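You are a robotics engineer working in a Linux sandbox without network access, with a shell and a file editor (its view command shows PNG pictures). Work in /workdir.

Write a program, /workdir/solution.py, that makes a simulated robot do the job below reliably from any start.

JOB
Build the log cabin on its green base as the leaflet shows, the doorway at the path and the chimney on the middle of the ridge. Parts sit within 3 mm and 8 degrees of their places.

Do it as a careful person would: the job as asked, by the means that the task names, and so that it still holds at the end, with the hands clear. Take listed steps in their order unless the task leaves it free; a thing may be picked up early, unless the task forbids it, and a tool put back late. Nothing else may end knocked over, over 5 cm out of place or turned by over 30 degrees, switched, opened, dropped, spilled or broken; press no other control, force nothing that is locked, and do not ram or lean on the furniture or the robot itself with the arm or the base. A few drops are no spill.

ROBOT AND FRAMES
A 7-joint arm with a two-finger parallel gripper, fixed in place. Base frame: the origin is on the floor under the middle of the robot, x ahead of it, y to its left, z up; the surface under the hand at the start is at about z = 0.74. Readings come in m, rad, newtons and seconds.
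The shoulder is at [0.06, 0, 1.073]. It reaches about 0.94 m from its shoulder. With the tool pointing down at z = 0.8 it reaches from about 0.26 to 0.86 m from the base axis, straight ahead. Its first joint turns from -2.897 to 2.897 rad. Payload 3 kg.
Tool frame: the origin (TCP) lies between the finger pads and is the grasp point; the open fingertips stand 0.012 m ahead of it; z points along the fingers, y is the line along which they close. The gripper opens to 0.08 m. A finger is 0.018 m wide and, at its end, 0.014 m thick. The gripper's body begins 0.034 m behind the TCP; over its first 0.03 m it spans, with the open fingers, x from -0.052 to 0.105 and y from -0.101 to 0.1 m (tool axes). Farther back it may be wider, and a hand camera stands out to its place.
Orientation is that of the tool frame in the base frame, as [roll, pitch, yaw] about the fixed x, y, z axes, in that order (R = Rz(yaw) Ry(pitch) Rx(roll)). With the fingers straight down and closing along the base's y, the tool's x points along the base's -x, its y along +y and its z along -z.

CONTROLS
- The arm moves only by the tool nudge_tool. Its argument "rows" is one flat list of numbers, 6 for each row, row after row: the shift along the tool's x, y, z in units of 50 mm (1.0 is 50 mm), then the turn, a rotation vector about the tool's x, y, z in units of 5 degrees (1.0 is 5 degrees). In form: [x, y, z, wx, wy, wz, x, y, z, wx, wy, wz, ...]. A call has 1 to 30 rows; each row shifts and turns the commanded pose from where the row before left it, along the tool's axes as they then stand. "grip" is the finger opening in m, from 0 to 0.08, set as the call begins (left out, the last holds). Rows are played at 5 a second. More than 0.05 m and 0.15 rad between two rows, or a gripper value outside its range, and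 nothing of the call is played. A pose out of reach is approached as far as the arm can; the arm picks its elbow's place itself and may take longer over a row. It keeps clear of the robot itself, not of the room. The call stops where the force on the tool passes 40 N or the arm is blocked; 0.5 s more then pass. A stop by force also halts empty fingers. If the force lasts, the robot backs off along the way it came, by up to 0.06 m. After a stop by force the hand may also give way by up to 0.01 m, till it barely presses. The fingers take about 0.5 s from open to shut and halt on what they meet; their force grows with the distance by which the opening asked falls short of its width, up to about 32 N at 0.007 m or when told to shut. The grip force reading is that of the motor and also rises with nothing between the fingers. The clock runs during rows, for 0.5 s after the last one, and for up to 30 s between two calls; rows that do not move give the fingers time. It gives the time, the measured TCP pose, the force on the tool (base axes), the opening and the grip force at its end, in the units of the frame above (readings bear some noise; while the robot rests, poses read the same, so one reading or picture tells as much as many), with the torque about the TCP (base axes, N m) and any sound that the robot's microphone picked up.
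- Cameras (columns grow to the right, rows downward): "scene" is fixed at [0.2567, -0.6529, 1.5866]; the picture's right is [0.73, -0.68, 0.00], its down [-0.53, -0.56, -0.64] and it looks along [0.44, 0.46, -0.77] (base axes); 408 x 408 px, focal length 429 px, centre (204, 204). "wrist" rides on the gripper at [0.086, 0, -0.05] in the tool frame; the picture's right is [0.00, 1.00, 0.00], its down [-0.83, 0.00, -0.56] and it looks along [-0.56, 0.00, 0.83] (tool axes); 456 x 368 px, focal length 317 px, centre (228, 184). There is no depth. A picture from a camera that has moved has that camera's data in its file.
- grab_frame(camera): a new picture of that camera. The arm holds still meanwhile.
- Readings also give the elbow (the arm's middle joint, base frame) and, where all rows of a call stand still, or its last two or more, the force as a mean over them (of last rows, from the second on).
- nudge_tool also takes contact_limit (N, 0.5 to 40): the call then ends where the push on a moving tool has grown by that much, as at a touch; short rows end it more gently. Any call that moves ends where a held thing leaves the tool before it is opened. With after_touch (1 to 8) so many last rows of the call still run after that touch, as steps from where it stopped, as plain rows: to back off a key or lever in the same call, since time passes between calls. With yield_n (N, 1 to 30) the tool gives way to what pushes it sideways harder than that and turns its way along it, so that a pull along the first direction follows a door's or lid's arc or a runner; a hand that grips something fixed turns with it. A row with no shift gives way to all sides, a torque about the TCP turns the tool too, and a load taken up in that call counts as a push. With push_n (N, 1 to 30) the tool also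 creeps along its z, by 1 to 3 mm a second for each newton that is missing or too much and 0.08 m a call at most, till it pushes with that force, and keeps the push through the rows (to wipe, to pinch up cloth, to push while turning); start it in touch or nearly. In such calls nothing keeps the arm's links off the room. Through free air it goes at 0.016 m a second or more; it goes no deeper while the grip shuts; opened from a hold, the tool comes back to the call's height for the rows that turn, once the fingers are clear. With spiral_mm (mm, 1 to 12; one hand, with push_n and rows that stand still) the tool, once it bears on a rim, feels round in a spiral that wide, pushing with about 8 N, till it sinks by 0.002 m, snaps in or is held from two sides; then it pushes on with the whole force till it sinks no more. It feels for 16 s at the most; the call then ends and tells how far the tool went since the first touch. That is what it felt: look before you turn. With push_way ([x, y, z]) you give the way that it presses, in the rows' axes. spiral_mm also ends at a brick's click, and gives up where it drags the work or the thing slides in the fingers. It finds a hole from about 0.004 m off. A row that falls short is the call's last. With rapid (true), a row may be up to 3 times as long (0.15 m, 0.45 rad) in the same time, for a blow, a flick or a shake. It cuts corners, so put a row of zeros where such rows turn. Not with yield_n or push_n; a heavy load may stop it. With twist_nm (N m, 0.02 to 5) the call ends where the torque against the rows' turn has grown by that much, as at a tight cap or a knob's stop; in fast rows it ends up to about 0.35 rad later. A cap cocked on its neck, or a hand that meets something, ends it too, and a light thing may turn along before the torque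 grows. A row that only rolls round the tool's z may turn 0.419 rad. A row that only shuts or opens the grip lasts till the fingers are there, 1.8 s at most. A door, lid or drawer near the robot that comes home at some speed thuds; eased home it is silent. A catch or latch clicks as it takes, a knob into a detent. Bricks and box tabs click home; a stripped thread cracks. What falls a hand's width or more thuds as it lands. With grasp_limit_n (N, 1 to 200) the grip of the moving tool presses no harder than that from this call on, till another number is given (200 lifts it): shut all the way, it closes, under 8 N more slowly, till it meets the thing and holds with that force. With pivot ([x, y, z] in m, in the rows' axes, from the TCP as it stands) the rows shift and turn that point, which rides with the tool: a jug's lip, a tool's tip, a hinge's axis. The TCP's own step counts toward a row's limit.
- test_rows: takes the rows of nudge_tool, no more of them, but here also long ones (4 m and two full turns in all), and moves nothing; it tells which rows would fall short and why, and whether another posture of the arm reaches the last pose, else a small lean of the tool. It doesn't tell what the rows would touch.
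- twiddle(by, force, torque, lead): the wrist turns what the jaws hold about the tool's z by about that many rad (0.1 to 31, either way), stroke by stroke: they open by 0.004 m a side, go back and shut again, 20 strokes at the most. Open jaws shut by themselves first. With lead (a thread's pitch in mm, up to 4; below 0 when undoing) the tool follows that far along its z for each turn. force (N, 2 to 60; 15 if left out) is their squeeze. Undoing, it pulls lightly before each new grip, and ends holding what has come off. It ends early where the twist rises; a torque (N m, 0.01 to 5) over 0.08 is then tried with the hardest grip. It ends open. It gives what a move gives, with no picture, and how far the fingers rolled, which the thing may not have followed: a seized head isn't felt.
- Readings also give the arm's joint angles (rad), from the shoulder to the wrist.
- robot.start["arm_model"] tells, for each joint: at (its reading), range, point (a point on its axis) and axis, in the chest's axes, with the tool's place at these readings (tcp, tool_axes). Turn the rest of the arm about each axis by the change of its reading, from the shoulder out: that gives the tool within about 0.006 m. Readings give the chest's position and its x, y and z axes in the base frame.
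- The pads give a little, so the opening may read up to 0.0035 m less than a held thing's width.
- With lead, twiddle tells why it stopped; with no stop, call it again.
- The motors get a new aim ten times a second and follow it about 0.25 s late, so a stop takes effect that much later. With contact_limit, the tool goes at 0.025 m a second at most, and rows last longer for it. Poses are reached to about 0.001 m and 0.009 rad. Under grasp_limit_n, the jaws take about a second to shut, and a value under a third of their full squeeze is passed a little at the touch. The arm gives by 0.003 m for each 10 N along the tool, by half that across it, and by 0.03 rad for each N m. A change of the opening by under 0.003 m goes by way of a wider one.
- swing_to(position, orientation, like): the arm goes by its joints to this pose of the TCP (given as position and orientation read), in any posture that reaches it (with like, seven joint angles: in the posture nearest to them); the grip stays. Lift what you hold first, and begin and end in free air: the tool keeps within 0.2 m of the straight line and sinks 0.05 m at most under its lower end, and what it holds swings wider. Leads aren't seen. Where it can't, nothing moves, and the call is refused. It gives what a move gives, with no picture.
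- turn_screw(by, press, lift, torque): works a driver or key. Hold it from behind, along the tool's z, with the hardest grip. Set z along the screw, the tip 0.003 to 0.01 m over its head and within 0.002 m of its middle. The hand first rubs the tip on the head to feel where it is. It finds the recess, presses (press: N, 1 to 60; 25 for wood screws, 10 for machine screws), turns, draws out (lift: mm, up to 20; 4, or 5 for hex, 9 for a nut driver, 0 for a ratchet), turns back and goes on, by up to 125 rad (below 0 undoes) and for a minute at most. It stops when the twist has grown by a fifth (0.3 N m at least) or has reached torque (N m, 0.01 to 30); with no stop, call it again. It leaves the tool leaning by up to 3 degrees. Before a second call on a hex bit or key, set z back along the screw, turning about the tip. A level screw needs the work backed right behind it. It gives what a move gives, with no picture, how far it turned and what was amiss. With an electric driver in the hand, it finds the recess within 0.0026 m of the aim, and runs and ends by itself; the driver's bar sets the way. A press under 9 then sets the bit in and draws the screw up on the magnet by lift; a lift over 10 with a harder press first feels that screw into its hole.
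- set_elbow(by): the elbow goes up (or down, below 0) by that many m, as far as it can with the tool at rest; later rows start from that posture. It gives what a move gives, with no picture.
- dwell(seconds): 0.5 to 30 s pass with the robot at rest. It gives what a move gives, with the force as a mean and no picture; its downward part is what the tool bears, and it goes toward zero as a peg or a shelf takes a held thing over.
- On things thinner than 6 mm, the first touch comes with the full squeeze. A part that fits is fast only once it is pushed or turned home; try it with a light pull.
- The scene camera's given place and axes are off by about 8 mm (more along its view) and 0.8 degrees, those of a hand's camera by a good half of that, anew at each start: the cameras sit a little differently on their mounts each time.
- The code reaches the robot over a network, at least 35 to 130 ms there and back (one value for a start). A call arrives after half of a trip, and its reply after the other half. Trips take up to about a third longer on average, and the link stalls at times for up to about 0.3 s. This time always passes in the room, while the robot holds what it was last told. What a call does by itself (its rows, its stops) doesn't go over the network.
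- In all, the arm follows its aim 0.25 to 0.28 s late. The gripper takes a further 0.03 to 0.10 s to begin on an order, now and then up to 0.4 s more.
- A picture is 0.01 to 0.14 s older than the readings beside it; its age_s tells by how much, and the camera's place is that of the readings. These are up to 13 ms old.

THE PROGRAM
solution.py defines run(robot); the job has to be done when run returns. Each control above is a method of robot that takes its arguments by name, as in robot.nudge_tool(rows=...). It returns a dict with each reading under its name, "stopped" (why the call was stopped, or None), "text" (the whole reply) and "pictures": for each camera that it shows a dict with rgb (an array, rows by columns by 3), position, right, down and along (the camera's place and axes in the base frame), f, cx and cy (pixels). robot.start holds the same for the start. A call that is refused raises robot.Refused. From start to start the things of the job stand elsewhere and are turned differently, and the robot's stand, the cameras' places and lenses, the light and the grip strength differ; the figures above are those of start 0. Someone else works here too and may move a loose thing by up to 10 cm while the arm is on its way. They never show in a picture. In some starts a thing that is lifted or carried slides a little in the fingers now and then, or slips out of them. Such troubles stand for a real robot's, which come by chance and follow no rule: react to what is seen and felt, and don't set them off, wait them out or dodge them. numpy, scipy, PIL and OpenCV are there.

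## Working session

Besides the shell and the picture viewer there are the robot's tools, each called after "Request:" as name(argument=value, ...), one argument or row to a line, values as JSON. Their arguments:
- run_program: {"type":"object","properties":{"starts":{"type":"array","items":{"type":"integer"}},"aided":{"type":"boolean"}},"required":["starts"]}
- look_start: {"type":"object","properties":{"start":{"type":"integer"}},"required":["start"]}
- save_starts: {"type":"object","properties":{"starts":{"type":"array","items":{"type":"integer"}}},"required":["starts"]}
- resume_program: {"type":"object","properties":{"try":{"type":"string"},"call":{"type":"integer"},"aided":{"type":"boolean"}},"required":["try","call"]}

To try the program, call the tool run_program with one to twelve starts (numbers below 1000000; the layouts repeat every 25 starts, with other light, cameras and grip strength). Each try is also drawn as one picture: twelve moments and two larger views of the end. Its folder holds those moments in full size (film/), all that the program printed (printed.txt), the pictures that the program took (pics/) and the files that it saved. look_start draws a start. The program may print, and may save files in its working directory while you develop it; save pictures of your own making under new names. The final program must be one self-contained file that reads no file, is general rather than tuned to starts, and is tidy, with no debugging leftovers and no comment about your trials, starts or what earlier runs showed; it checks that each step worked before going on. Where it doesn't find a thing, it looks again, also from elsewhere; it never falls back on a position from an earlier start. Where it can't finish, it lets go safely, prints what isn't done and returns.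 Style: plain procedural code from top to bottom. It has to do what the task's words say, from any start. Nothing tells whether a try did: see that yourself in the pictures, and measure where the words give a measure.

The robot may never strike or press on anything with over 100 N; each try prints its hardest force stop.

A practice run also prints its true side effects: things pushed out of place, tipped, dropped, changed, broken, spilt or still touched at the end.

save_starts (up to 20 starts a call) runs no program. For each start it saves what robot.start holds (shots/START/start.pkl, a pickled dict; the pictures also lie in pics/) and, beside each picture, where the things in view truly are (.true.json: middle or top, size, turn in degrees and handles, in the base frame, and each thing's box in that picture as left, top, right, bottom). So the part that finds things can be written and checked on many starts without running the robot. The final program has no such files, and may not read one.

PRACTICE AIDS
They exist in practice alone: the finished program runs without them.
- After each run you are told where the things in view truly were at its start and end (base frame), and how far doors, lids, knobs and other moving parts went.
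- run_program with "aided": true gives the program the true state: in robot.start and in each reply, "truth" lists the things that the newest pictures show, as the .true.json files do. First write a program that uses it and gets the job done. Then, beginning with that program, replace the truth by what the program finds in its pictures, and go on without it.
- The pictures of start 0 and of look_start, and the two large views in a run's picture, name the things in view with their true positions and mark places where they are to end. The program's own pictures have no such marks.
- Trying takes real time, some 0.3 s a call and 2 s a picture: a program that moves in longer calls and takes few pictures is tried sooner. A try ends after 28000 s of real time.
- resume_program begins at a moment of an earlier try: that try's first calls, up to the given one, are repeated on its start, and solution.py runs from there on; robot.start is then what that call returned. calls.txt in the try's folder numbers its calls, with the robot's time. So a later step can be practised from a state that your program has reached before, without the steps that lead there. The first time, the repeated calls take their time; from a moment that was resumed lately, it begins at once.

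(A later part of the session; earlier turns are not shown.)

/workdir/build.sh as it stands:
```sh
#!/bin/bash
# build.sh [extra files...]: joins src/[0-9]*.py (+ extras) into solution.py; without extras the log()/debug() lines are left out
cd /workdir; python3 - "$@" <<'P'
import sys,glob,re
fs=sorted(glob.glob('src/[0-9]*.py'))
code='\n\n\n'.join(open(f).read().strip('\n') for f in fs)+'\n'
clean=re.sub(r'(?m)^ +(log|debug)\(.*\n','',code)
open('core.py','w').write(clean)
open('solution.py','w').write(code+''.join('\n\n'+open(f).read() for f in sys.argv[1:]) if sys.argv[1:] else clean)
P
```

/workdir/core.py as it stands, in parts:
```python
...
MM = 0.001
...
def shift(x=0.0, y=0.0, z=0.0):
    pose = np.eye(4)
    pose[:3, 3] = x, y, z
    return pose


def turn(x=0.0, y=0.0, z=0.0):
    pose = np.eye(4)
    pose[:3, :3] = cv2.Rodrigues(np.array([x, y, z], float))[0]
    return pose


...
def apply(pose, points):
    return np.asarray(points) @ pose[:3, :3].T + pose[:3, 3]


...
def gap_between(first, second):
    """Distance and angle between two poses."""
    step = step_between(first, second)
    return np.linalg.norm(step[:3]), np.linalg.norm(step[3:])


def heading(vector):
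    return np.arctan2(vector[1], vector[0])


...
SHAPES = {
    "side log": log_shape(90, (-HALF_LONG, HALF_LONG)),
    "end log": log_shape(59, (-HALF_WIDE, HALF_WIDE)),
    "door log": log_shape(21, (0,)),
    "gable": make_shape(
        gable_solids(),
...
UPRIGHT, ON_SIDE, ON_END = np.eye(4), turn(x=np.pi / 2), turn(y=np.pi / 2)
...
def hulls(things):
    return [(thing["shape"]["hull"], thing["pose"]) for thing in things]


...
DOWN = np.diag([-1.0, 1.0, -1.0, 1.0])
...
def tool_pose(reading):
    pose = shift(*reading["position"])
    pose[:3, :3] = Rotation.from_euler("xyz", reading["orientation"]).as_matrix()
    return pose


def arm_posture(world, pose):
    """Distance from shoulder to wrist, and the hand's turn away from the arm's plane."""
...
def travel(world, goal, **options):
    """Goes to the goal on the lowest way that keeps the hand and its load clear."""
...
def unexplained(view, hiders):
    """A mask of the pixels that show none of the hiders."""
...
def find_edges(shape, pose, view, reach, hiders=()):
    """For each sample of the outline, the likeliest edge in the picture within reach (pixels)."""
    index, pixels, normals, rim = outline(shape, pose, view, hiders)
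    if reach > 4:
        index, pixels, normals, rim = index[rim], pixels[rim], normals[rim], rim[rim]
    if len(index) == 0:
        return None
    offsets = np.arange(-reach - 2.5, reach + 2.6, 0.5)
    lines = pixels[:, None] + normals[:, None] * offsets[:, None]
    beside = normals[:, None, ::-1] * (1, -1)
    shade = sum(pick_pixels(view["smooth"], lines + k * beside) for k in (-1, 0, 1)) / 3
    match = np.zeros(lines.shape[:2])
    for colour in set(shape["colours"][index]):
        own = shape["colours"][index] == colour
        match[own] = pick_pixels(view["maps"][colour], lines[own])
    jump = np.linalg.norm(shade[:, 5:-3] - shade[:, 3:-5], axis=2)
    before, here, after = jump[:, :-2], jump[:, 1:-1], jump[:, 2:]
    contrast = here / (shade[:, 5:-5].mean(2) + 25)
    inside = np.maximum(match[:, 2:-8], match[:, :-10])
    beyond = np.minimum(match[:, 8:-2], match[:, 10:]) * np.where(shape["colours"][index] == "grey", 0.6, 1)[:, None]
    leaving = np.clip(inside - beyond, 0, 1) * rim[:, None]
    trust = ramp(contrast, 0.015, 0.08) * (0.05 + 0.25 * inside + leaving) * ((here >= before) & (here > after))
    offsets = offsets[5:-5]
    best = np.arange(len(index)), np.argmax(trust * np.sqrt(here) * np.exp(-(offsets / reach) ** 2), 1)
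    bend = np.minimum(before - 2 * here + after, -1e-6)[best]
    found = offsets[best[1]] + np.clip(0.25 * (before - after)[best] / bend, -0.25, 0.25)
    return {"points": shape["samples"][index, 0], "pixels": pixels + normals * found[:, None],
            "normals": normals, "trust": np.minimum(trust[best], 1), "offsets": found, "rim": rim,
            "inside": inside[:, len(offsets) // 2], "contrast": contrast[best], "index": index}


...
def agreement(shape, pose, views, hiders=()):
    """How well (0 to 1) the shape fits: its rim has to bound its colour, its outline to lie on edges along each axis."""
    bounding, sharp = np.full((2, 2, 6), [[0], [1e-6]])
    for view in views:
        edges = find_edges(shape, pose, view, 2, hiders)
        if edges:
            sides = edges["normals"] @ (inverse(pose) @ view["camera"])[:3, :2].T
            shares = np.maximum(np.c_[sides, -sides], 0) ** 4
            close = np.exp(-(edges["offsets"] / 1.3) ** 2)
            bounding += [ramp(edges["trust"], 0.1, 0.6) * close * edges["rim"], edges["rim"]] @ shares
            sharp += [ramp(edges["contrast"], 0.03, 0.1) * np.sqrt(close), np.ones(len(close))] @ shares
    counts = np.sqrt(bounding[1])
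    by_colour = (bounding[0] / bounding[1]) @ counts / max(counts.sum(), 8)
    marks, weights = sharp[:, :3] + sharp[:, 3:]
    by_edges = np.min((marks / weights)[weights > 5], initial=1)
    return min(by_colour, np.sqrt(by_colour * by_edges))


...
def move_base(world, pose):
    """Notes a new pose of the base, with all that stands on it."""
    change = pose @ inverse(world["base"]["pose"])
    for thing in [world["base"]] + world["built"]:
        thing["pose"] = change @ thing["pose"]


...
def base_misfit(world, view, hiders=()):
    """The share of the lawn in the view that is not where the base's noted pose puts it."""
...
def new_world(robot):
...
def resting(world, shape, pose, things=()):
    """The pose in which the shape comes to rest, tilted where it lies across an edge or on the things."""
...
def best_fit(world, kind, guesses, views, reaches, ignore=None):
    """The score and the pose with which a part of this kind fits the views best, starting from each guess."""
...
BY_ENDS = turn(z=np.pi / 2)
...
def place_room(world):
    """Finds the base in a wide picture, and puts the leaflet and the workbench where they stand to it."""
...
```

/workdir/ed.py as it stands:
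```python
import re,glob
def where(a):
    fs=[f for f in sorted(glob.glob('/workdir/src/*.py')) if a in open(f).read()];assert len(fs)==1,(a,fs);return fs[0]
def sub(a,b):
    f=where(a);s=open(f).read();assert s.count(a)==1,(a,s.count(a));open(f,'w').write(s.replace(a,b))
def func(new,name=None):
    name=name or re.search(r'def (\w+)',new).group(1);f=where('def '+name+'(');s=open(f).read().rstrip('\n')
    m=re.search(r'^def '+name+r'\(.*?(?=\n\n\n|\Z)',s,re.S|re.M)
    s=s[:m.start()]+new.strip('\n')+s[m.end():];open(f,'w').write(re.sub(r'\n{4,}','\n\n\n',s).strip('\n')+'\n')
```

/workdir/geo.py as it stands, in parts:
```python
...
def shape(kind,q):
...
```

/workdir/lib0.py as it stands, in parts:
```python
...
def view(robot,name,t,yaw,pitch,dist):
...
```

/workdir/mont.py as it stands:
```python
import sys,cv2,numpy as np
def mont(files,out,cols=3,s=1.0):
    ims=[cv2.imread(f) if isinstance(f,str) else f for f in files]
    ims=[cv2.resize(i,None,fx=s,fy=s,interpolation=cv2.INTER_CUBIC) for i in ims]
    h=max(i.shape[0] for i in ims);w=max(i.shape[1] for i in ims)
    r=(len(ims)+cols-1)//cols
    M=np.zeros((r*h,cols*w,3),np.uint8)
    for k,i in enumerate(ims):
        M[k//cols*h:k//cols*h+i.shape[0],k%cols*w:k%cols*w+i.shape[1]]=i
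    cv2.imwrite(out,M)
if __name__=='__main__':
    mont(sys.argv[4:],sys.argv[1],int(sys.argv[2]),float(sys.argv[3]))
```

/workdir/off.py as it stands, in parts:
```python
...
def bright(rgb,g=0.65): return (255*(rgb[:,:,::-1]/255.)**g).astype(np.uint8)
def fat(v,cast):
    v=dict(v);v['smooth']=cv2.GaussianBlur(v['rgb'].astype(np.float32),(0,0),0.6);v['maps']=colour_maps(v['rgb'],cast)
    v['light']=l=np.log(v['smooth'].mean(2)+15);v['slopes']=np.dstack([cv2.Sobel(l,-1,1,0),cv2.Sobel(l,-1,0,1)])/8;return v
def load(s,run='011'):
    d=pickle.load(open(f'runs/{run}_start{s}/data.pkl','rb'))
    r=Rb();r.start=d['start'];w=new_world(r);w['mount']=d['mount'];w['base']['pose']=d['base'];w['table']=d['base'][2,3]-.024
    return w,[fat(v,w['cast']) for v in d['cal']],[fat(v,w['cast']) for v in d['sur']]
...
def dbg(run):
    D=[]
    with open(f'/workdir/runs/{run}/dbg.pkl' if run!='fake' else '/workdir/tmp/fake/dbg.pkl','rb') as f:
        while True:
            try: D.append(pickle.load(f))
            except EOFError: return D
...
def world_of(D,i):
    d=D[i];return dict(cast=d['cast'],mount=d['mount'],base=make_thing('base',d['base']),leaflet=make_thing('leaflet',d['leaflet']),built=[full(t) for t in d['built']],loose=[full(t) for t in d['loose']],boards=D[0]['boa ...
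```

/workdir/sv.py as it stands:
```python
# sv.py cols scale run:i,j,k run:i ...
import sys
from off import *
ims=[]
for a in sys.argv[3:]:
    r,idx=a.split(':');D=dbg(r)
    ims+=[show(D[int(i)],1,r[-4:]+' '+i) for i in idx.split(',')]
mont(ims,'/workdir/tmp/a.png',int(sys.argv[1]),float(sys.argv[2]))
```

View /workdir/tmp/a.png

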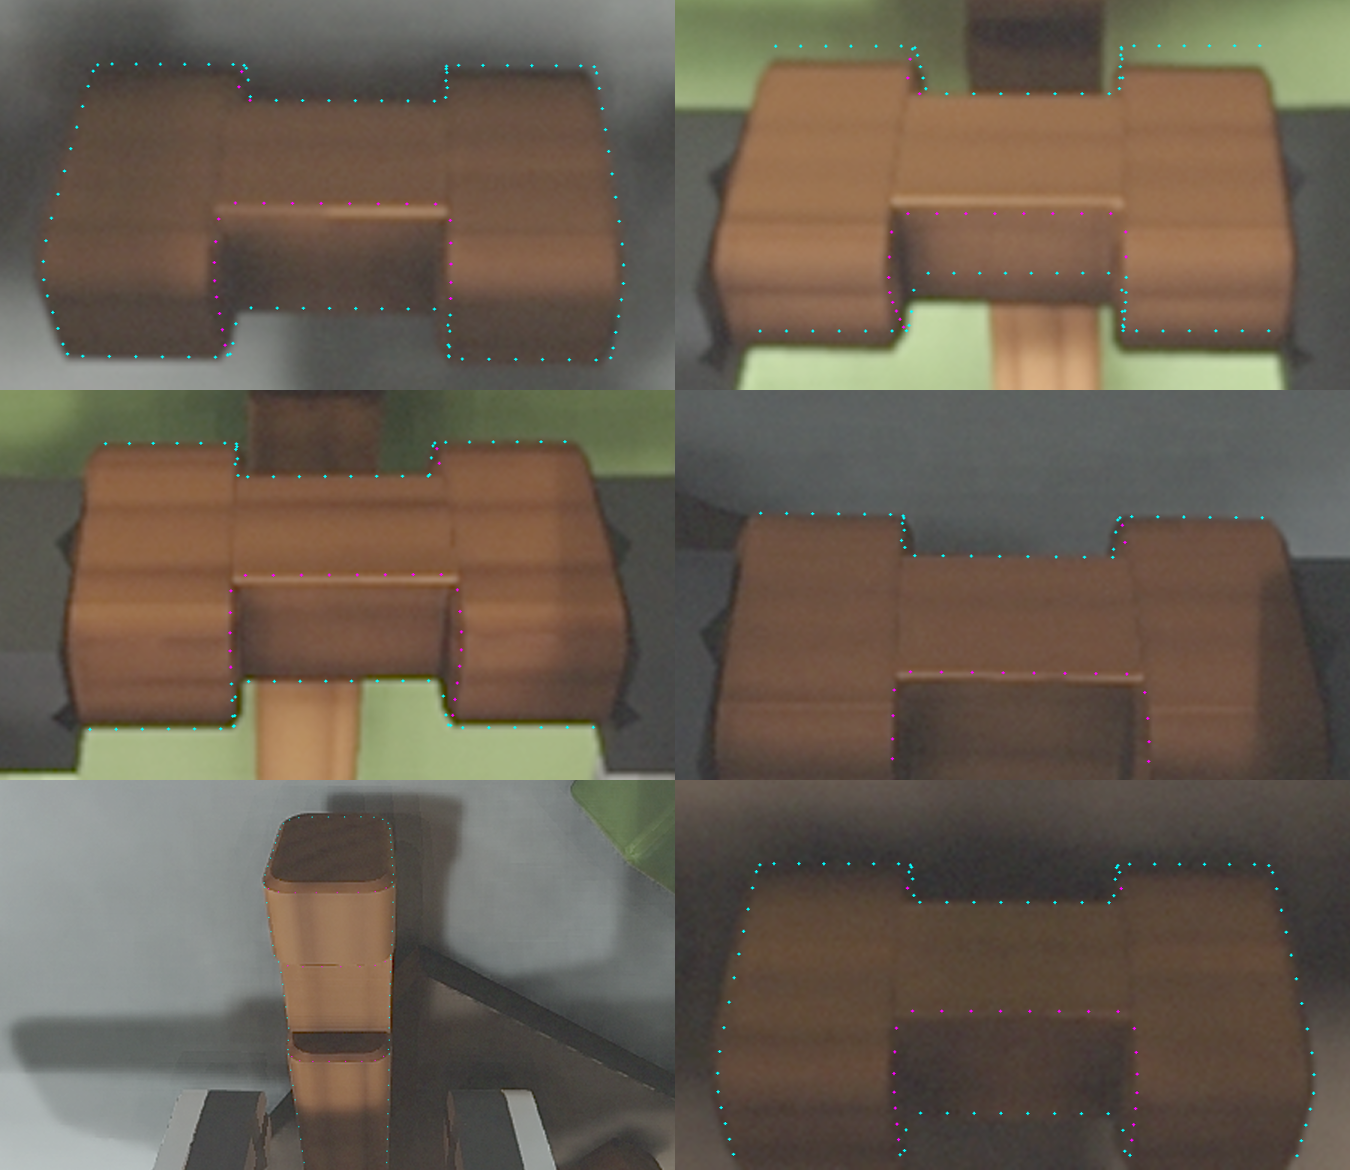

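```bash
cd /workdir; cp -r src tmp/src_017; cat > tmp/u5.py <<'EOF'
import sys; sys.path.insert(0,'/workdir')
from off import *
E=pickle.load(open('tmp/close17.pkl','rb'));R={};rng=np.random.default_rng(0)
for a,b in zip(E,E[1:]):
    if b['near'] and a['score']>.5:
        kind=a['part']['kind'];S=SHAPES[kind];w=world_of([a],0);va,vb=fat(a['view'],a['cast']),fat(b['view'],b['cast'])
        part=min(w['loose'],key=lambda t:np.linalg.norm((t['pose']-a['ref'])[:3,3]));P=a['part']['pose']
        sa,P=best_fit(w,kind,[P],[va],(4,2),part)
        sb,Q=best_fit(w,kind,[P],[vb],(4,2),part)
        o=resting(w,S,P@(BY_ENDS if kind=='chimney' else ON_SIDE));so=best_fit(w,kind,[o],[va],(12,8,5,3,2),part)[0]
        neg=[]
        for k in range(2):
            N=P@shift(rng.uniform(12,40)*rng.choice([-1,1])*MM,rng.normal()*MM*(1+5*k));s,Q=best_fit(w,kind,[N],[vb],(4,2),part);neg.append(s*(gap_between(N,Q)[0]<.004))
        R.setdefault(kind,[]).append([sa,sb,sa-so,max(neg),a['run'],b['i']])
for k,r in R.items():
    r=np.array(r);print(k,len(r),'hover',np.percentile(r[:,0],[0,10,50]),'near',np.percentile(r[:,1],[0,10,50]),'margin',np.percentile(r[:,2],[0,10,50]),'neg',np.percentile(r[:,3],[50,90,100]),r[np.argsort(r[:,1])[:4],4:].astype(int).tolist())
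EOF
python3 tmp/u5.py
python3 - <<'EOF'
from ed import *
sub('''    offsets = np.arange(-reach - 2.5, reach + 2.6, 0.5)
    lines = pixels[:, None] + normals[:, None] * offsets[:, None]
''','''    distances = np.linalg.norm(apply(pose, shape["samples"][index, 0]) - view["camera"][:3, 3], axis=1)
    strides = normals * np.maximum(0.55 * MM * view["f"] / distances, 1)[:, None]
    offsets = np.arange(-reach - 2.5, reach + 2.6, 0.5)
    lines = pixels[:, None] + strides[:, None] * offsets[:, None]
''')
sub('"pixels": pixels + normals * found[:, None],','"pixels": pixels + strides * found[:, None],')
sub('beside = normals[:, None, ::-1] * (1, -1)','beside = strides[:, None, ::-1] * (1, -1)')
sub('''"""For each sample of the outline, the likeliest edge in the picture within reach (pixels)."""''','''"""For each sample of the outline, the likeliest edge within reach (in pixels; close up, in half millimetres)."""''')
sub('by_edges = np.min((marks / weights)[weights > 5], initial=1)','by_edges = np.min((marks + 2) / (weights + 3))')
EOF
./build.sh x_dbg.py; python3 tmp/u5.py
```

```text
door log 57 hover [0.51 0.61 0.78] near [0.13 0.27 0.49] margin [0.09 0.12 0.2 ] neg [0.09 0.34 0.46] [[1, 82], [8, 29], [8, 49], [8, 41]]
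end log 30 hover [0.6  0.72 0.8 ] near [0.38 0.54 0.65] margin [0.29 0.4  0.5 ] neg [0.13 0.43 0.5 ] [[12, 311], [1, 110], [12, 302], [8, 95]]
side log 44 hover [0.59 0.63 0.73] near [0.46 0.52 0.62] margin [0.24 0.29 0.39] neg [0.28 0.5  0.66] [[3, 67], [8, 25], [8, 21], [10, 18]]
gable 12 hover [0.73 0.83 0.89] near [0.7  0.73 0.83] margin [0.72 0.76 0.87] neg [0.05 0.25 0.4 ] [[1, 142], [7, 94], [10, 70], [8, 115]]
roof panel 39 hover [0.59 0.63 0.78] near [0.11 0.14 0.57] margin [0.41 0.57 0.68] neg [0.08 0.73 0.77] [[4, 78], [10, 108], [10, 123], [10, 119]]
chimney 8 hover [0.59 0.6  0.71] near [0.33 0.36 0.49] margin [0.25 0.26 0.31] neg [0.08 0.21 0.23] [[8, 136], [8, 140], [1, 192], [3, 165]]
door log 57 hover [0.58 0.72 0.83] near [0.31 0.57 0.68] margin [0.05 0.12 0.16] neg [0.23 0.47 0.54] [[1, 82], [12, 59], [12, 63], [12, 35]]
end log 30 hover [0.65 0.76 0.83] near [0.65 0.74 0.82] margin [0.3  0.38 0.5 ] neg [0.45 0.62 0.66] [[12, 311], [1, 110], [8, 82], [12, 302]]
side log 44 hover [0.67 0.74 0.79] near [0.76 0.81 0.85] margin [0.17 0.34 0.41] neg [0.58 0.72 0.77] [[10, 58], [3, 15], [3, 75], [8, 103]]
gable 12 hover [0.79 0.83 0.87] near [0.77 0.81 0.88] margin [0.75 0.78 0.84] neg [0.2  0.42 0.46] [[1, 142], [7, 94], [10, 74], [10, 70]]
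roof panel 39 hover [0.66 0.75 0.85] near [0.18 0.34 0.77] margin [0.38 0.56 0.63] neg [0.31 0.76 0.79] [[10, 119], [7, 105], [10, 82], [10, 123]]
chimney 8 hover [0.67 0.67 0.76] near [0.57 0.59 0.71] margin [0.25 0.26 0.29] neg [0.15 0.35 0.38] [[8, 136], [1, 192], [8, 140], [3, 165]]
```

```bash
cd /workdir; python3 - <<'EOF'
from ed import *
sub('by_edges = np.min((marks + 2) / (weights + 3))','by_edges = np.min((marks + 0.7) / (weights + 1))')
sub('0.55 * MM * view["f"] / distances','0.5 * MM * view["f"] / distances')
EOF
./build.sh x_dbg.py; python3 tmp/u5.py; cat > tmp/u6.py <<'EOF'
import sys; sys.path.insert(0,'/workdir')
from off import *
E=pickle.load(open('tmp/close17.pkl','rb'));R=[];ims=[]
for e in E:
    if e['tag']=='hold' and np.linalg.norm((e['part']['pose']-e['base'])[:2,3])<.1:
        w=world_of([e],0);v=fat(e['view'],e['cast']);H=[(SHAPES[e['part']['kind']]['hull'],e['part']['pose'])]
        m=base_misfit(w,v,H);R.append(m)
        if m>.04:
            print(e['run'],e['i'],e['part']['kind'],round(m,2),end='; ')
            lawn = SHAPES["base"]["hull"][:1], w["base"]["pose"];rest = SHAPES["base"]["solids"][1:], w["base"]["pose"]
            free = unexplained(v, v["fingers"] + H + hulls([w["leaflet"]] + w["loose"]))
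            covered = (unexplained(v, [lawn]) == 1) | (unexplained(v, [rest] + hulls(w["built"])) == 0)
            on, off = (cv2.erode(mask.astype(np.uint8) & free, np.ones((13, 13))) for mask in (~covered, covered))
            im=bright(v['rgb']).copy();im[(on>0)&(v['maps']['bare']>.5)]=(0,0,255);im[(off>0)&(v['maps']['lawn']>.5)]=(255,0,0);im[cv2.morphologyEx(on,cv2.MORPH_GRADIENT,np.ones((3,3)))>0]=255
            if (e['run'],e['part']['kind']) not in [k for k,_ in ims]: ims.append(((e['run'],e['part']['kind']),im))
mont([i for _,i in ims][:6],'tmp/a.png',3,.8)
EOF
python3 tmp/u6.py && echo ok
```

```text
door log 57 hover [0.56 0.69 0.83] near [0.29 0.53 0.64] margin [0.06 0.13 0.19] neg [0.19 0.46 0.51] [[1, 82], [12, 59], [12, 63], [8, 41]]
end log 30 hover [0.63 0.75 0.83] near [0.63 0.74 0.84] margin [0.29 0.39 0.51] neg [0.41 0.6  0.64] [[12, 311], [1, 110], [8, 82], [12, 302]]
side log 44 hover [0.65 0.73 0.81] near [0.78 0.83 0.87] margin [0.22 0.34 0.42] neg [0.53 0.72 0.81] [[10, 58], [12, 19], [3, 15], [3, 75]]
gable 12 hover [0.78 0.85 0.89] near [0.77 0.81 0.93] margin [0.76 0.77 0.86] neg [0.17 0.28 0.44] [[1, 142], [7, 94], [10, 74], [10, 70]]
roof panel 39 hover [0.64 0.74 0.85] near [0.16 0.31 0.77] margin [0.37 0.56 0.67] neg [0.32 0.77 0.8 ] [[10, 119], [10, 123], [7, 105], [10, 82]]
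chimney 8 hover [0.65 0.65 0.75] near [0.52 0.56 0.68] margin [0.26 0.27 0.31] neg [0.17 0.32 0.35] [[8, 136], [1, 192], [8, 140], [3, 165]]
1 97 side log 0.05; 1 101 side log 0.05; 1 102 side log 0.06; 1 120 side log 0.08; 1 121 side log 0.06; 1 129 side log 0.12; 1 151 roof panel 0.19; 1 152 roof panel 0.19; 1 160 roof panel 0.19; 1 161 roof panel 0.23; 1 168 roof panel 0.22; 1 169 roof panel 0.24; 1 177 roof panel 0.24; 3 20 side log 0.05; 3 54 side log 0.05; 3 59 side log 0.12; 3 60 side log 0.09; 3 68 side log 0.11; 3 69 side log 0.09; 3 76 side log 0.12; 3 92 side log 0.13; 3 93 side log 0.11; 3 101 side log 0.13; 3 113 roof panel 0.35; 3 114 roof panel 0.35; 3 122 roof panel 0.31; 3 123 roof panel 0.34; 3 131 roof panel 0.38; 3 132 roof panel 0.4; 3 140 roof panel 0.35; 3 141 roof panel 0.38; 3 149 roof panel 0.36; 3 150 roof panel 0.4; 3 158 roof panel 0.33; 8 120 roof panel 0.1; 8 121 roof panel 0.12; 8 129 roof panel 0.09; ok
```

View /workdir/tmp/a.png

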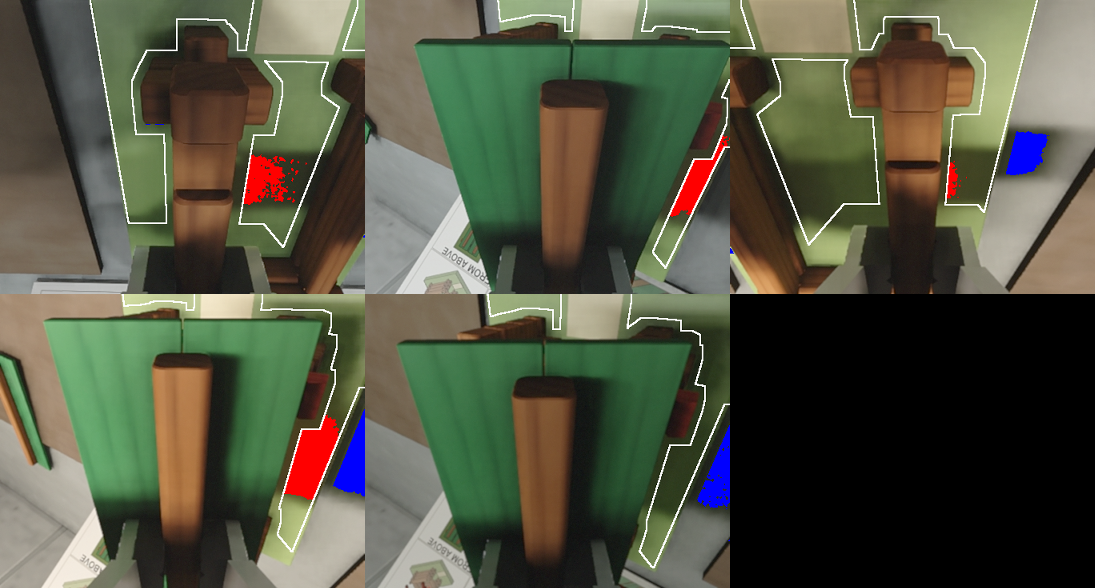

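```bash
cd /workdir; cat > tmp/u7.py <<'EOF'
import sys; sys.path.insert(0,'/workdir')
from off import *
E=pickle.load(open('tmp/close17.pkl','rb'));R=[];rng=np.random.default_rng(0)
def mis(w,v,H):
    lawn = SHAPES["base"]["hull"][:1], w["base"]["pose"];rest = SHAPES["base"]["solids"][1:], w["base"]["pose"]
    free = unexplained(v, v["fingers"] + H + hulls([w["leaflet"]] + w["loose"]))
    covered = (unexplained(v, [lawn]) == 1) | (unexplained(v, [rest] + hulls(w["built"])) == 0)
    out=[]
    for t in (0,.5,.7,.9):
        lit=v['light']>(np.percentile(v['light'],80)-t if t else 0)
        on, off = (cv2.erode(mask.astype(np.uint8) & free, np.ones((13, 13)))&lit for mask in (~covered, covered))
        lacking, stray = (cv2.morphologyEx(mask & (v["maps"][colour] > 0.5), cv2.MORPH_OPEN, np.ones((5, 5))) for mask, colour in ((on, "bare"), (off, "lawn")))
        out.append((lacking.sum() + stray.sum()) / (on.sum() + stray.sum() + 1000))
    return out
for e in E:
    if e['tag']=='hold' and np.linalg.norm((e['part']['pose']-e['base'])[:2,3])<.1:
        w=world_of([e],0);v=fat(e['view'],e['cast']);H=[(SHAPES[e['part']['kind']]['hull'],e['part']['pose'])]
        a=mis(w,v,H);t=rng.uniform(0,7);r=rng.uniform(.03,.1);move_base(w,shift(r*np.cos(t),r*np.sin(t))@w['base']['pose']);R.append(a+mis(w,v,H))
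R=np.array(R);print(np.percentile(R[:,:4],[90,99,100],axis=0));print(np.percentile(R[:,4:],[5,10,25,50],axis=0))
EOF
python3 tmp/u7.py
```

```text
[[0.12 0.   0.   0.  ]
 [0.38 0.01 0.01 0.04]
 [0.4  0.01 0.02 0.07]]
[[0.26 0.24 0.3  0.29]
 [0.39 0.35 0.37 0.38]
 [0.52 0.52 0.54 0.55]
 [0.68 0.73 0.71 0.69]]
```

```bash
cd /workdir; python3 - <<'EOF'
from off import *
D=dbg('017_start12');T=[d['view']['tool'] for d in D[1:] if d['view']]
keep=[T[0]]
for t in T[1:]:
    if np.linalg.norm((t-keep[-1])[:2,3])>.02: keep.append(t)
keep=[shift(z=max(0,.87-t[2,3]))@t for t in keep];print(len(keep))
open('tmp/x_post.py','w').write('POSES=np.array(%s)\nLEAF=np.array(%s)\nBASE=np.array(%s)\nWB=np.array(%s)\n'%(np.round(keep,7).tolist(),D[0]['leaflet'].tolist(),D[0]['base'].tolist(),D[0]['workbench'].tolist())+'''
def log(*a,**k): pass
def run(robot):
    np.set_printoptions(precision=2,suppress=True,linewidth=200)
    w=new_world(robot);w['leaflet']['pose']=LEAF;w['base']['pose']=BASE;w['workbench']['pose']=WB;n=0
    print(robot.start['arm_model']['range'])
    for k,p in enumerate(POSES):
        ok=travel(w,p);r=w['reading']
        if k%12==0 or (not ok and n<8): print(k,ok,np.array(r['joint angles']),np.array(r['elbow']),np.array(r['position']))
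        if not ok:
            n+=1
            if n<3: print(r['text'][:350])
    for by in (.05,.3,.3):
        try:
            r=robot.set_elbow(by=by);print(r['clock'],np.array(r['joint angles']),np.array(r['elbow']),np.array(r['position']),r['text'][:200])
        except robot.Refused as e: print('refused',e)
''')
EOF
./build.sh tmp/x_post.py
```

```text
188
```

Request:
run_program(
  starts=[12],
  aided=true,
)

```text
start 12: the program ran to its end; ended at 761 s after 191 calls; force stops 0; side effects: none; picture: runs/018_start12/film.png
truly, at the start (base frame, m): cabin base middle [0.615, 0.417, 0.757], turned -49.0 degrees; side wall log middle [0.257, 0.524, 0.756], turned -169.0 degrees; side wall log middle [0.349, 0.577, 0.759], turned -44.0 degrees; side wall log middle [0.38, 0.61, 0.759], turned -44.0 degrees; side wall log middle [0.411, 0.643, 0.759], turned -44.0 degrees; side wall log middle [0.442, 0.675, 0.759], turned -44.0 degrees; side wall log middle [0.46, 0.722, 0.759], turned -45.0 degrees; door log middle [0.355, 0.305, 0.75], turned 79.0 degrees; end wall log middle [0.597, 0.147, 0.75], turned -44.0 degrees; door log middle [0.479, 0.505, 0.759], turned -44.0 degrees; end wall log middle [0.694, 0.229, 0.759], turned -45.0 degrees; door log middle [0.546, 0.54, 0.759], turned 5.0 degrees; end wall log middle [0.726, 0.261, 0.759], turned -45.0 degrees; door log middle [0.564, 0.595, 0.759], turned -44.0 degrees; end wall log middle [0.758, 0.293, 0.759], turned -45.0 degrees; cabin gable middle [0.789, 0.325, 0.77], turned -45.0 degrees
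truly, at the end (base frame, m): cabin base middle [0.615, 0.417, 0.757], turned -49.0 degrees; side wall log middle [0.257, 0.524, 0.756], turned -169.0 degrees; side wall log middle [0.349, 0.577, 0.759], turned -44.0 degrees; side wall log middle [0.38, 0.61, 0.759], turned -44.0 degrees; side wall log middle [0.411, 0.643, 0.759], turned -44.0 degrees; side wall log middle [0.442, 0.675, 0.759], turned -44.0 degrees; side wall log middle [0.46, 0.722, 0.759], turned -45.0 degrees; door log middle [0.355, 0.305, 0.75], turned 79.0 degrees; end wall log middle [0.597, 0.147, 0.75], turned -44.0 degrees; door log middle [0.479, 0.505, 0.759], turned -44.0 degrees; end wall log middle [0.694, 0.229, 0.759], turned -45.0 degrees; door log middle [0.546, 0.54, 0.759], turned 5.0 degrees; end wall log middle [0.726, 0.261, 0.759], turned -45.0 degrees; door log middle [0.564, 0.595, 0.759], turned -44.0 degrees; end wall log middle [0.758, 0.293, 0.759], turned -45.0 degrees; cabin gable middle [0.789, 0.325, 0.77], turned -45.0 degrees
[[-2.86234, 2.86234], [-1.72788, 1.72788], [-2.86234, 2.86234], [0.10472, 3.03687], [-2.86234, 2.86234], [-0.57596, 3.12414], [-3.64774, 2.07694]]
0 True [ 0.97  0.56 -0.1   1.83  0.07  0.73  0.03] [0.2  0.19 1.3 ] [0.48 0.5  0.87]
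12 True [ 0.6   0.6  -0.    1.5  -0.12  1.05 -1.5 ] [0.26 0.14 1.29] [0.65 0.38 0.96]
24 True [ 1.07  0.02  0.03  2.71 -1.42  0.76 -0.59] [0.1  0.08 1.39] [0.31 0.31 0.87]
36 True [ 1.38  0.14 -0.5   2.53  0.11  0.49 -2.16] [0.12 0.1  1.38] [0.36 0.35 0.87]
48 True [ 2.56 -0.58 -1.8   2.49 -0.9   0.72 -1.48] [ 0.26 -0.03  1.33] [0.36 0.34 0.87]
60 True [ 2.53 -1.14 -1.38  2.32 -1.26  1.71 -0.44] [ 0.34 -0.09  1.22] [0.38 0.33 0.97]
72 True [ 2.45 -0.8  -1.41  2.35 -1.07  1.42 -0.54] [ 0.28 -0.08  1.3 ] [0.38 0.33 0.97]
84 True [ 2.41 -0.63 -1.42  2.35 -0.94  1.3  -0.6 ] [ 0.24 -0.06  1.34] [0.38 0.33 0.98]
96 True [ 2.4  -0.61 -1.41  2.37 -0.94  1.27 -0.6 ] [ 0.24 -0.06  1.34] [0.38 0.33 0.97]
108 True [ 2.5  -0.61 -1.58  2.28 -0.56  1.26  0.54] [ 0.25 -0.04  1.33] [0.35 0.34 0.95]
120 True [ 2.47 -1.29 -1.65  2.35 -1.24  1.28 -1.38] [ 0.35 -0.13  1.15] [0.36 0.35 0.87]
132 True [ 2.47 -1.42 -1.61  2.33 -1.31  1.4  -1.35] [ 0.36 -0.13  1.12] [0.37 0.35 0.87]
144 True [ 2.47 -1.46 -1.61  2.33 -1.34  1.43 -1.36] [ 0.36 -0.13  1.11] [0.36 0.35 0.87]
156 True [ 2.5  -1.   -1.39  2.33 -1.18  1.59 -0.43] [ 0.32 -0.09  1.25] [0.38 0.33 0.98]
168 True [ 2.77 -1.48 -1.63  1.76 -1.49  1.51  0.66] [ 0.38 -0.04  1.09] [0.55 0.41 0.87]
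180 True [ 2.15 -1.31 -1.51  1.92 -1.09  1.77  0.75] [ 0.29 -0.21  1.16] [0.57 0.11 0.95]
759.5 [ 2.85 -1.14 -1.67  1.81 -1.46  1.42  1.72] [ 0.36 -0.    1.2 ] [0.54 0.45 0.96] clock: 759.5
position: [0.5404, 0.4464, 0.9576]
orientation: [-3.14, 0.293, 2.944]
wrist_force: [0.2, 0.2, -0.3]
ft_torque: [0.01, 0.0, 0.0]
gripper_width: 0.0799
grip_force: 0.0
joint angles: [2.855,
760.4 [ 2.85 -1.14 -1.67  1.81 -1.46  1.42  1.72] [ 0.36 -0.    1.2 ] [0.54 0.45 0.96] clock: 760.4
position: [0.5404, 0.4464, 0.9576]
orientation: [-3.14, 0.293, 2.944]
wrist_force: [0.3, 0.0, 0.7]
ft_torque: [0.02, 0.0, -0.01]
gripper_width: 0.0799
grip_force: 0.1
joint angles: [2.855
761.3 [ 2.85 -1.14 -1.67  1.81 -1.46  1.42  1.72] [ 0.36 -0.    1.2 ] [0.54 0.45 0.96] clock: 761.3
position: [0.5404, 0.4464, 0.9576]
orientation: [-3.14, 0.293, 2.944]
wrist_force: [0.4, 0.5, 0.2]
ft_torque: [-0.02, 0.0, -0.02]
gripper_width: 0.0799
grip_force: 0.0
joint angles: [2.85
```

```bash
cd /workdir; python3 - <<'EOF'
from off import *
S={}
for s,n in ((12,100),(1,200)):
    D=dbg('017_start%d'%s);T=[v['tool'] for v in D[0]['view'][10:]+D[0]['view'][:10]]+[d['view']['tool'] for d in D[1:] if d['view']]
    keep=[T[0]]
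    for t in T[1:]:
        if np.linalg.norm((t-keep[-1])[:2,3])>.02: keep.append(t)
    keep=[shift(z=max(0,.82-t[2,3]))@t for t in keep][:n];print(len(keep))
    S[s]=[np.round(x,7).tolist() for x in (keep,D[0]['leaflet'],D[0]['base'],D[0]['workbench'])]
open('tmp/x_post.py','w').write('S=%r\n'%S+'''
def log(*a,**k): pass
def run(robot):
    np.set_printoptions(precision=2,suppress=True,linewidth=200)
    w=new_world(robot);place_room(w);POSES,w['leaflet']['pose'],w['base']['pose'],w['workbench']['pose']=map(np.array,S[12 if w['base']['pose'][1,3]>.2 else 1]);n=0
    for k,p in enumerate(POSES):
        ok=travel(w,p);r=w['reading'];q=np.array(r['joint angles'])
        if k%20==0 or (not ok and n<8): print(k,ok,q,np.array(r['elbow']),np.array(r['position']),round(arm_posture(w,w['tool'])[0],3))
        if not ok:
            n+=1
            if n<3: print(r['text'][-250:])
        if abs(q[2])>1.0 and k%5==0:
            b=heading(w['base']['pose'][:3,3]);rest=turn(z=b)@shift(.5,0,1.12)@DOWN;travel(w,rest);r=w['reading'];print(k,'rest',q,np.array(r['joint angles']))
            try:
                r2=robot.swing_to(position=r['position'],orientation=r['orientation'],like=[b,0,0,1.8,0,1.3,-.8]);print('  swung',round(r2['clock']-r['clock'],1),np.array(r2['joint angles']),np.array(r2['position'])-r['position'],r2['stopped'])
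                w.update(reading=r2,tool=tool_pose(r2),aim=tool_pose(r))
            except robot.Refused as e: print('  refused',e)
''')
EOF
./build.sh tmp/x_post.py
```

```text
100
141
```

Request:
run_program(
  starts=[12,1],
  aided=true,
)

```text
start 12: the program ran to its end; ended at 438 s after 105 calls; force stops 0; side effects: none; picture: runs/019_start12/film.png
truly, at the start (base frame, m): cabin base middle [0.615, 0.417, 0.757], turned -49.0 degrees; side wall log middle [0.257, 0.524, 0.756], turned -169.0 degrees; side wall log middle [0.349, 0.577, 0.759], turned -44.0 degrees; side wall log middle [0.38, 0.61, 0.759], turned -44.0 degrees; side wall log middle [0.411, 0.643, 0.759], turned -44.0 degrees; side wall log middle [0.442, 0.675, 0.759], turned -44.0 degrees; side wall log middle [0.46, 0.722, 0.759], turned -45.0 degrees; door log middle [0.355, 0.305, 0.75], turned 79.0 degrees; end wall log middle [0.597, 0.147, 0.75], turned -44.0 degrees; door log middle [0.479, 0.505, 0.759], turned -44.0 degrees; end wall log middle [0.694, 0.229, 0.759], turned -45.0 degrees; door log middle [0.546, 0.54, 0.759], turned 5.0 degrees; end wall log middle [0.726, 0.261, 0.759], turned -45.0 degrees; door log middle [0.564, 0.595, 0.759], turned -44.0 degrees; end wall log middle [0.758, 0.293, 0.759], turned -45.0 degrees; cabin gable middle [0.789, 0.325, 0.77], turned -45.0 degrees
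truly, at the end (base frame, m): cabin base middle [0.615, 0.417, 0.757], turned -49.0 degrees; side wall log middle [0.349, 0.577, 0.759], turned -44.0 degrees; side wall log middle [0.38, 0.61, 0.759], turned -44.0 degrees; side wall log middle [0.411, 0.643, 0.759], turned -44.0 degrees; side wall log middle [0.442, 0.675, 0.759], turned -44.0 degrees; side wall log middle [0.46, 0.722, 0.759], turned -45.0 degrees; door log middle [0.355, 0.305, 0.75], turned 79.0 degrees; end wall log middle [0.597, 0.147, 0.75], turned -44.0 degrees; door log middle [0.45, 0.468, 0.759], turned -40.0 degrees; end wall log middle [0.694, 0.229, 0.759], turned -45.0 degrees; door log middle [0.546, 0.54, 0.759], turned 5.0 degrees; end wall log middle [0.726, 0.261, 0.759], turned -45.0 degrees; door log middle [0.564, 0.595, 0.759], turned -44.0 degrees; end wall log middle [0.758, 0.293, 0.759], turned -45.0 degrees; cabin gable middle [0.789, 0.325, 0.77], turned -45.0 degrees; roof panel middle [0.851, 0.202, 0.76], turned 45.0 degrees
0 True [ 0.8   0.61 -0.23  1.22  0.09  1.64 -0.15] [0.25 0.17 1.29] [0.59 0.39 1.05] 0.67
20 True [ 1.03  0.66 -0.35  1.84  0.33  0.7  -0.22] [0.21 0.21 1.28] [0.55 0.41 0.82] 0.555
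40 True [ 1.67  0.23 -0.57  2.65 -1.48  0.64 -0.43] [0.09 0.14 1.36] [0.31 0.31 0.82] 0.29
60 True [ 1.9   0.46 -0.94  2.48  0.82  0.52 -2.69] [0.06 0.2  1.34] [0.36 0.34 0.82] 0.371
65 rest [ 2.57  0.74 -1.71  2.43  0.52  0.98 -1.69] [ 2.41  0.91 -2.07  2.22  0.76  1.5  -0.56]
  swung 6.5 [ 0.   -0.4   0.6   2.28  0.23  1.21 -0.13] [ 0. -0.  0.] None
80 True [ 0.83 -0.08  0.07  2.42 -0.36  0.94 -1.03] [0.1  0.04 1.39] [0.38 0.33 0.97] 0.403
95 rest [-1.42 -0.37  2.36  2.5   0.63  0.45  0.56] [-1.4   0.57  2.23  2.26 -0.46  1.28  0.45]
  swung 3.6 [ 0.   -0.39  0.6   2.28  0.24  1.21 -0.13] [0. 0. 0.] None

start 1: the program ran to its end; ended at 563 s after 152 calls; force stops 0; side effects: none; picture: runs/019_start1/film.png
truly, at the start (base frame, m): cabin base middle [0.67, 0.015, 0.757], turned -90.0 degrees; side wall log middle [0.395, 0.274, 0.75], turned 83.0 degrees; side wall log middle [0.593, 0.328, 0.759], turned -89.0 degrees; side wall log middle [0.638, 0.328, 0.759], turned -89.0 degrees; side wall log middle [0.683, 0.329, 0.759], turned -89.0 degrees; side wall log middle [0.728, 0.329, 0.759], turned -89.0 degrees; side wall log middle [0.773, 0.33, 0.759], turned -89.0 degrees; door log middle [0.47, 0.124, 0.75], turned 148.0 degrees; end wall log middle [0.46, -0.095, 0.75], turned 69.0 degrees; door log middle [0.622, 0.161, 0.759], turned -31.0 degrees; end wall log middle [0.603, -0.179, 0.759], turned -90.0 degrees; door log middle [0.677, 0.159, 0.759], turned -70.0 degrees; end wall log middle [0.648, -0.179, 0.759], turned -90.0 degrees; door log middle [0.733, 0.159, 0.759], turned -165.0 degrees; end wall log middle [0.693, -0.179, 0.759], turned -90.0 degrees; cabin gable middle [0.412, -0.241, 0.762], turned 97.0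 degrees
truly, at the end (base frame, m): cabin base middle [0.67, 0.015, 0.757], turned -90.0 degrees; side wall log middle [0.395, 0.274, 0.75], turned 83.0 degrees; side wall log middle [0.593, 0.328, 0.759], turned -89.0 degrees; side wall log middle [0.638, 0.328, 0.759], turned -89.0 degrees; side wall log middle [0.683, 0.329, 0.759], turned -89.0 degrees; side wall log middle [0.728, 0.329, 0.759], turned -89.0 degrees; side wall log middle [0.773, 0.33, 0.759], turned -89.0 degrees; end wall log middle [0.46, -0.095, 0.75], turned 69.0 degrees; end wall log middle [0.603, -0.179, 0.759], turned -90.0 degrees; end wall log middle [0.648, -0.179, 0.759], turned -90.0 degrees; door log middle [0.733, 0.159, 0.759], turned -165.0 degrees; end wall log middle [0.693, -0.179, 0.759], turned -90.0 degrees; cabin gable middle [0.412, -0.241, 0.762], turned 97.0 degrees; roof panel middle [0.694, -0.309, 0.76], turned 0.0 degrees; cabin gable middle [0.784, -0.237, 0.77], turned 170.0 degrees; roof panel middle [0.733, -0.466, 0.756], turned 46.0 degrees
0 True [ 0.46  0.37 -0.48  1.63  0.15  1.5  -0.07] [0.24 0.05 1.34] [0.65 0.03 1.05] 0.602
15 rest [ 2.32 -0.85 -2.09  1.31 -0.66  1.69  0.25] [ 1.15 -0.68 -0.93  2.29 -0.55  1.33  0.46]
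  swung 3.5 [-0.56 -0.43  0.52  2.32  0.21  1.21 -0.18] [-0.  0.  0.] None
20 True [-0.09  0.62  0.34  1.96 -0.31  0.51  0.08] [0.31 0.   1.28] [0.67 0.16 0.82] 0.527
25 rest [-2.09 -0.93  2.02  2.1   1.11  0.93 -0.73] [-1.26 -0.84  1.02  2.28  0.7   1.44 -0.57]
  swung 1.9 [-0.56 -0.43  0.52  2.33  0.22  1.2  -0.18] [0. 0. 0.] None
40 True [-0.8   0.79  0.58  1.75 -0.59  0.78 -1.5 ] [ 0.28 -0.16  1.25] [ 0.69 -0.18  0.82] 0.572
60 True [-0.88  1.03  1.69  2.22 -1.23  1.61 -0.53] [ 0.29 -0.16  1.24] [0.5  0.22 0.97] 0.432
60 rest [-0.88  1.03  1.69  2.22 -1.23  1.61 -0.53] [-1.65  1.07  2.09  2.25 -0.88  1.61  0.72]
  swung 4.6 [-0.56 -0.43  0.52  2.33  0.22  1.19 -0.18] [0. 0. 0.] None
80 True [-1.23  0.3   0.86  2.64 -0.66  0.38 -0.99] [ 0.17 -0.12  1.36] [ 0.46 -0.1   0.82] 0.328
100 True [ 0.03  0.27 -0.1   1.91 -0.11  0.98 -1.4 ] [ 0.22 -0.    1.36] [ 0.67 -0.06  1.  ] 0.542
120 True [ 0.06  0.28 -0.14  1.89 -0.07  1.   -1.44] [0.23 0.   1.36] [ 0.67 -0.06  1.  ] 0.548
140 True [ 0.66  0.24 -0.45  2.13 -0.29  0.73  1.49] [0.19 0.06 1.36] [0.64 0.1  0.96] 0.486
```

```bash
cd /workdir; ./build.sh x_dbg.py; grep -E '^17 roof' runs/017_start10/log.txt | cut -c1-140 | sed -n '1p;5p;9p;14p'; grep -E '^17 roof' runs/017_start7/log.txt runs/017_start4/log.txt -h| cut -c1-140; python3 sv.py 4 0.7 017_start10:81,82,83,133 017_start7:101,105,106,111 && echo ok
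```

```text
17 roof panel t 780.5 from [845.4 205.1 758.7] [-0. 0.39 0.92] grasp [-45. 4.3 11.2] [0. -0.36 -0.93] 22 False
17 roof panel t 883.5 from [849.6 200.9 757.2] [-0.02 0.29 0.96] grasp [-30.3 3.1 11.2] [0.33 -0.26 -0.91] 21 False
17 roof panel t 972.0 from [849.8 197.5 756.4] [-0.04 0.15 0.99] grasp [-45. 1.7 11.9] [0. -0.14 -0.99] 19 False
17 roof panel t 1091.0 from [850.9 194.1 756.3] [-0. 0.29 0.96] grasp [-28. 4.3 11.2] [0. -0.36 -0.93] 22 False
17 roof panel t 861.2 from [548.2 -560.9 755.4] [0. 0.3 0.95] grasp [-28. 4.3 11.2] [0. -0.36 -0.93] 22 False
17 roof panel t 884.5 from [548.4 -560.9 756.1] [-0. 0.3 0.95] grasp [-45. 4.3 11.2] [0. -0.36 -0.93] 22 False
17 roof panel t 905.0 from [547.8 -562.3 756.1] [-0. 0.3 0.95] grasp [-45. 4.3 11.2] [0. -0.36 -0.93] 22 False
17 roof panel t 918.9 from [547.6 -564. 754.] [-0. 0.04 1.] grasp [-28. 1.7 11.9] [0. -0.14 -0.99] 19 False
17 roof panel t 964.7 from [315.9 -319.5 750.6] [0. -0. 1.] grasp [-28. 0. 12.] [0. 0. -1.] 33 True
17 roof panel t 753.3 from [704.8 -559.3 757.3] [-0. 0.26 0.96] grasp [-31. 4.3 13.2] [0.32 -0.36 -0.88] 22 False
17 roof panel t 776.3 from [705. -559.5 756.3] [0. 0.27 0.96] grasp [-31. 4.3 13.2] [0.32 -0.36 -0.88] 22 False
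17 roof panel t 785.7 from [704.7 -558.5 754.8] [0.01 0.13 0.99] grasp [-70. 3.1 11.6] [0. -0.26 -0.97] 21 False
17 roof panel t 805.3 from [704.3 -558.7 754.3] [0.01 0.11 0.99] grasp [-30.4 1.7 11.5] [0.34 -0.14 -0.93] 19 False
17 roof panel t 853.8 from [320.5 -481.2 751.9] [-0. -0.01 1.] grasp [-28. 0. 12.] [0. 0. -1.] 33 True
ok
```

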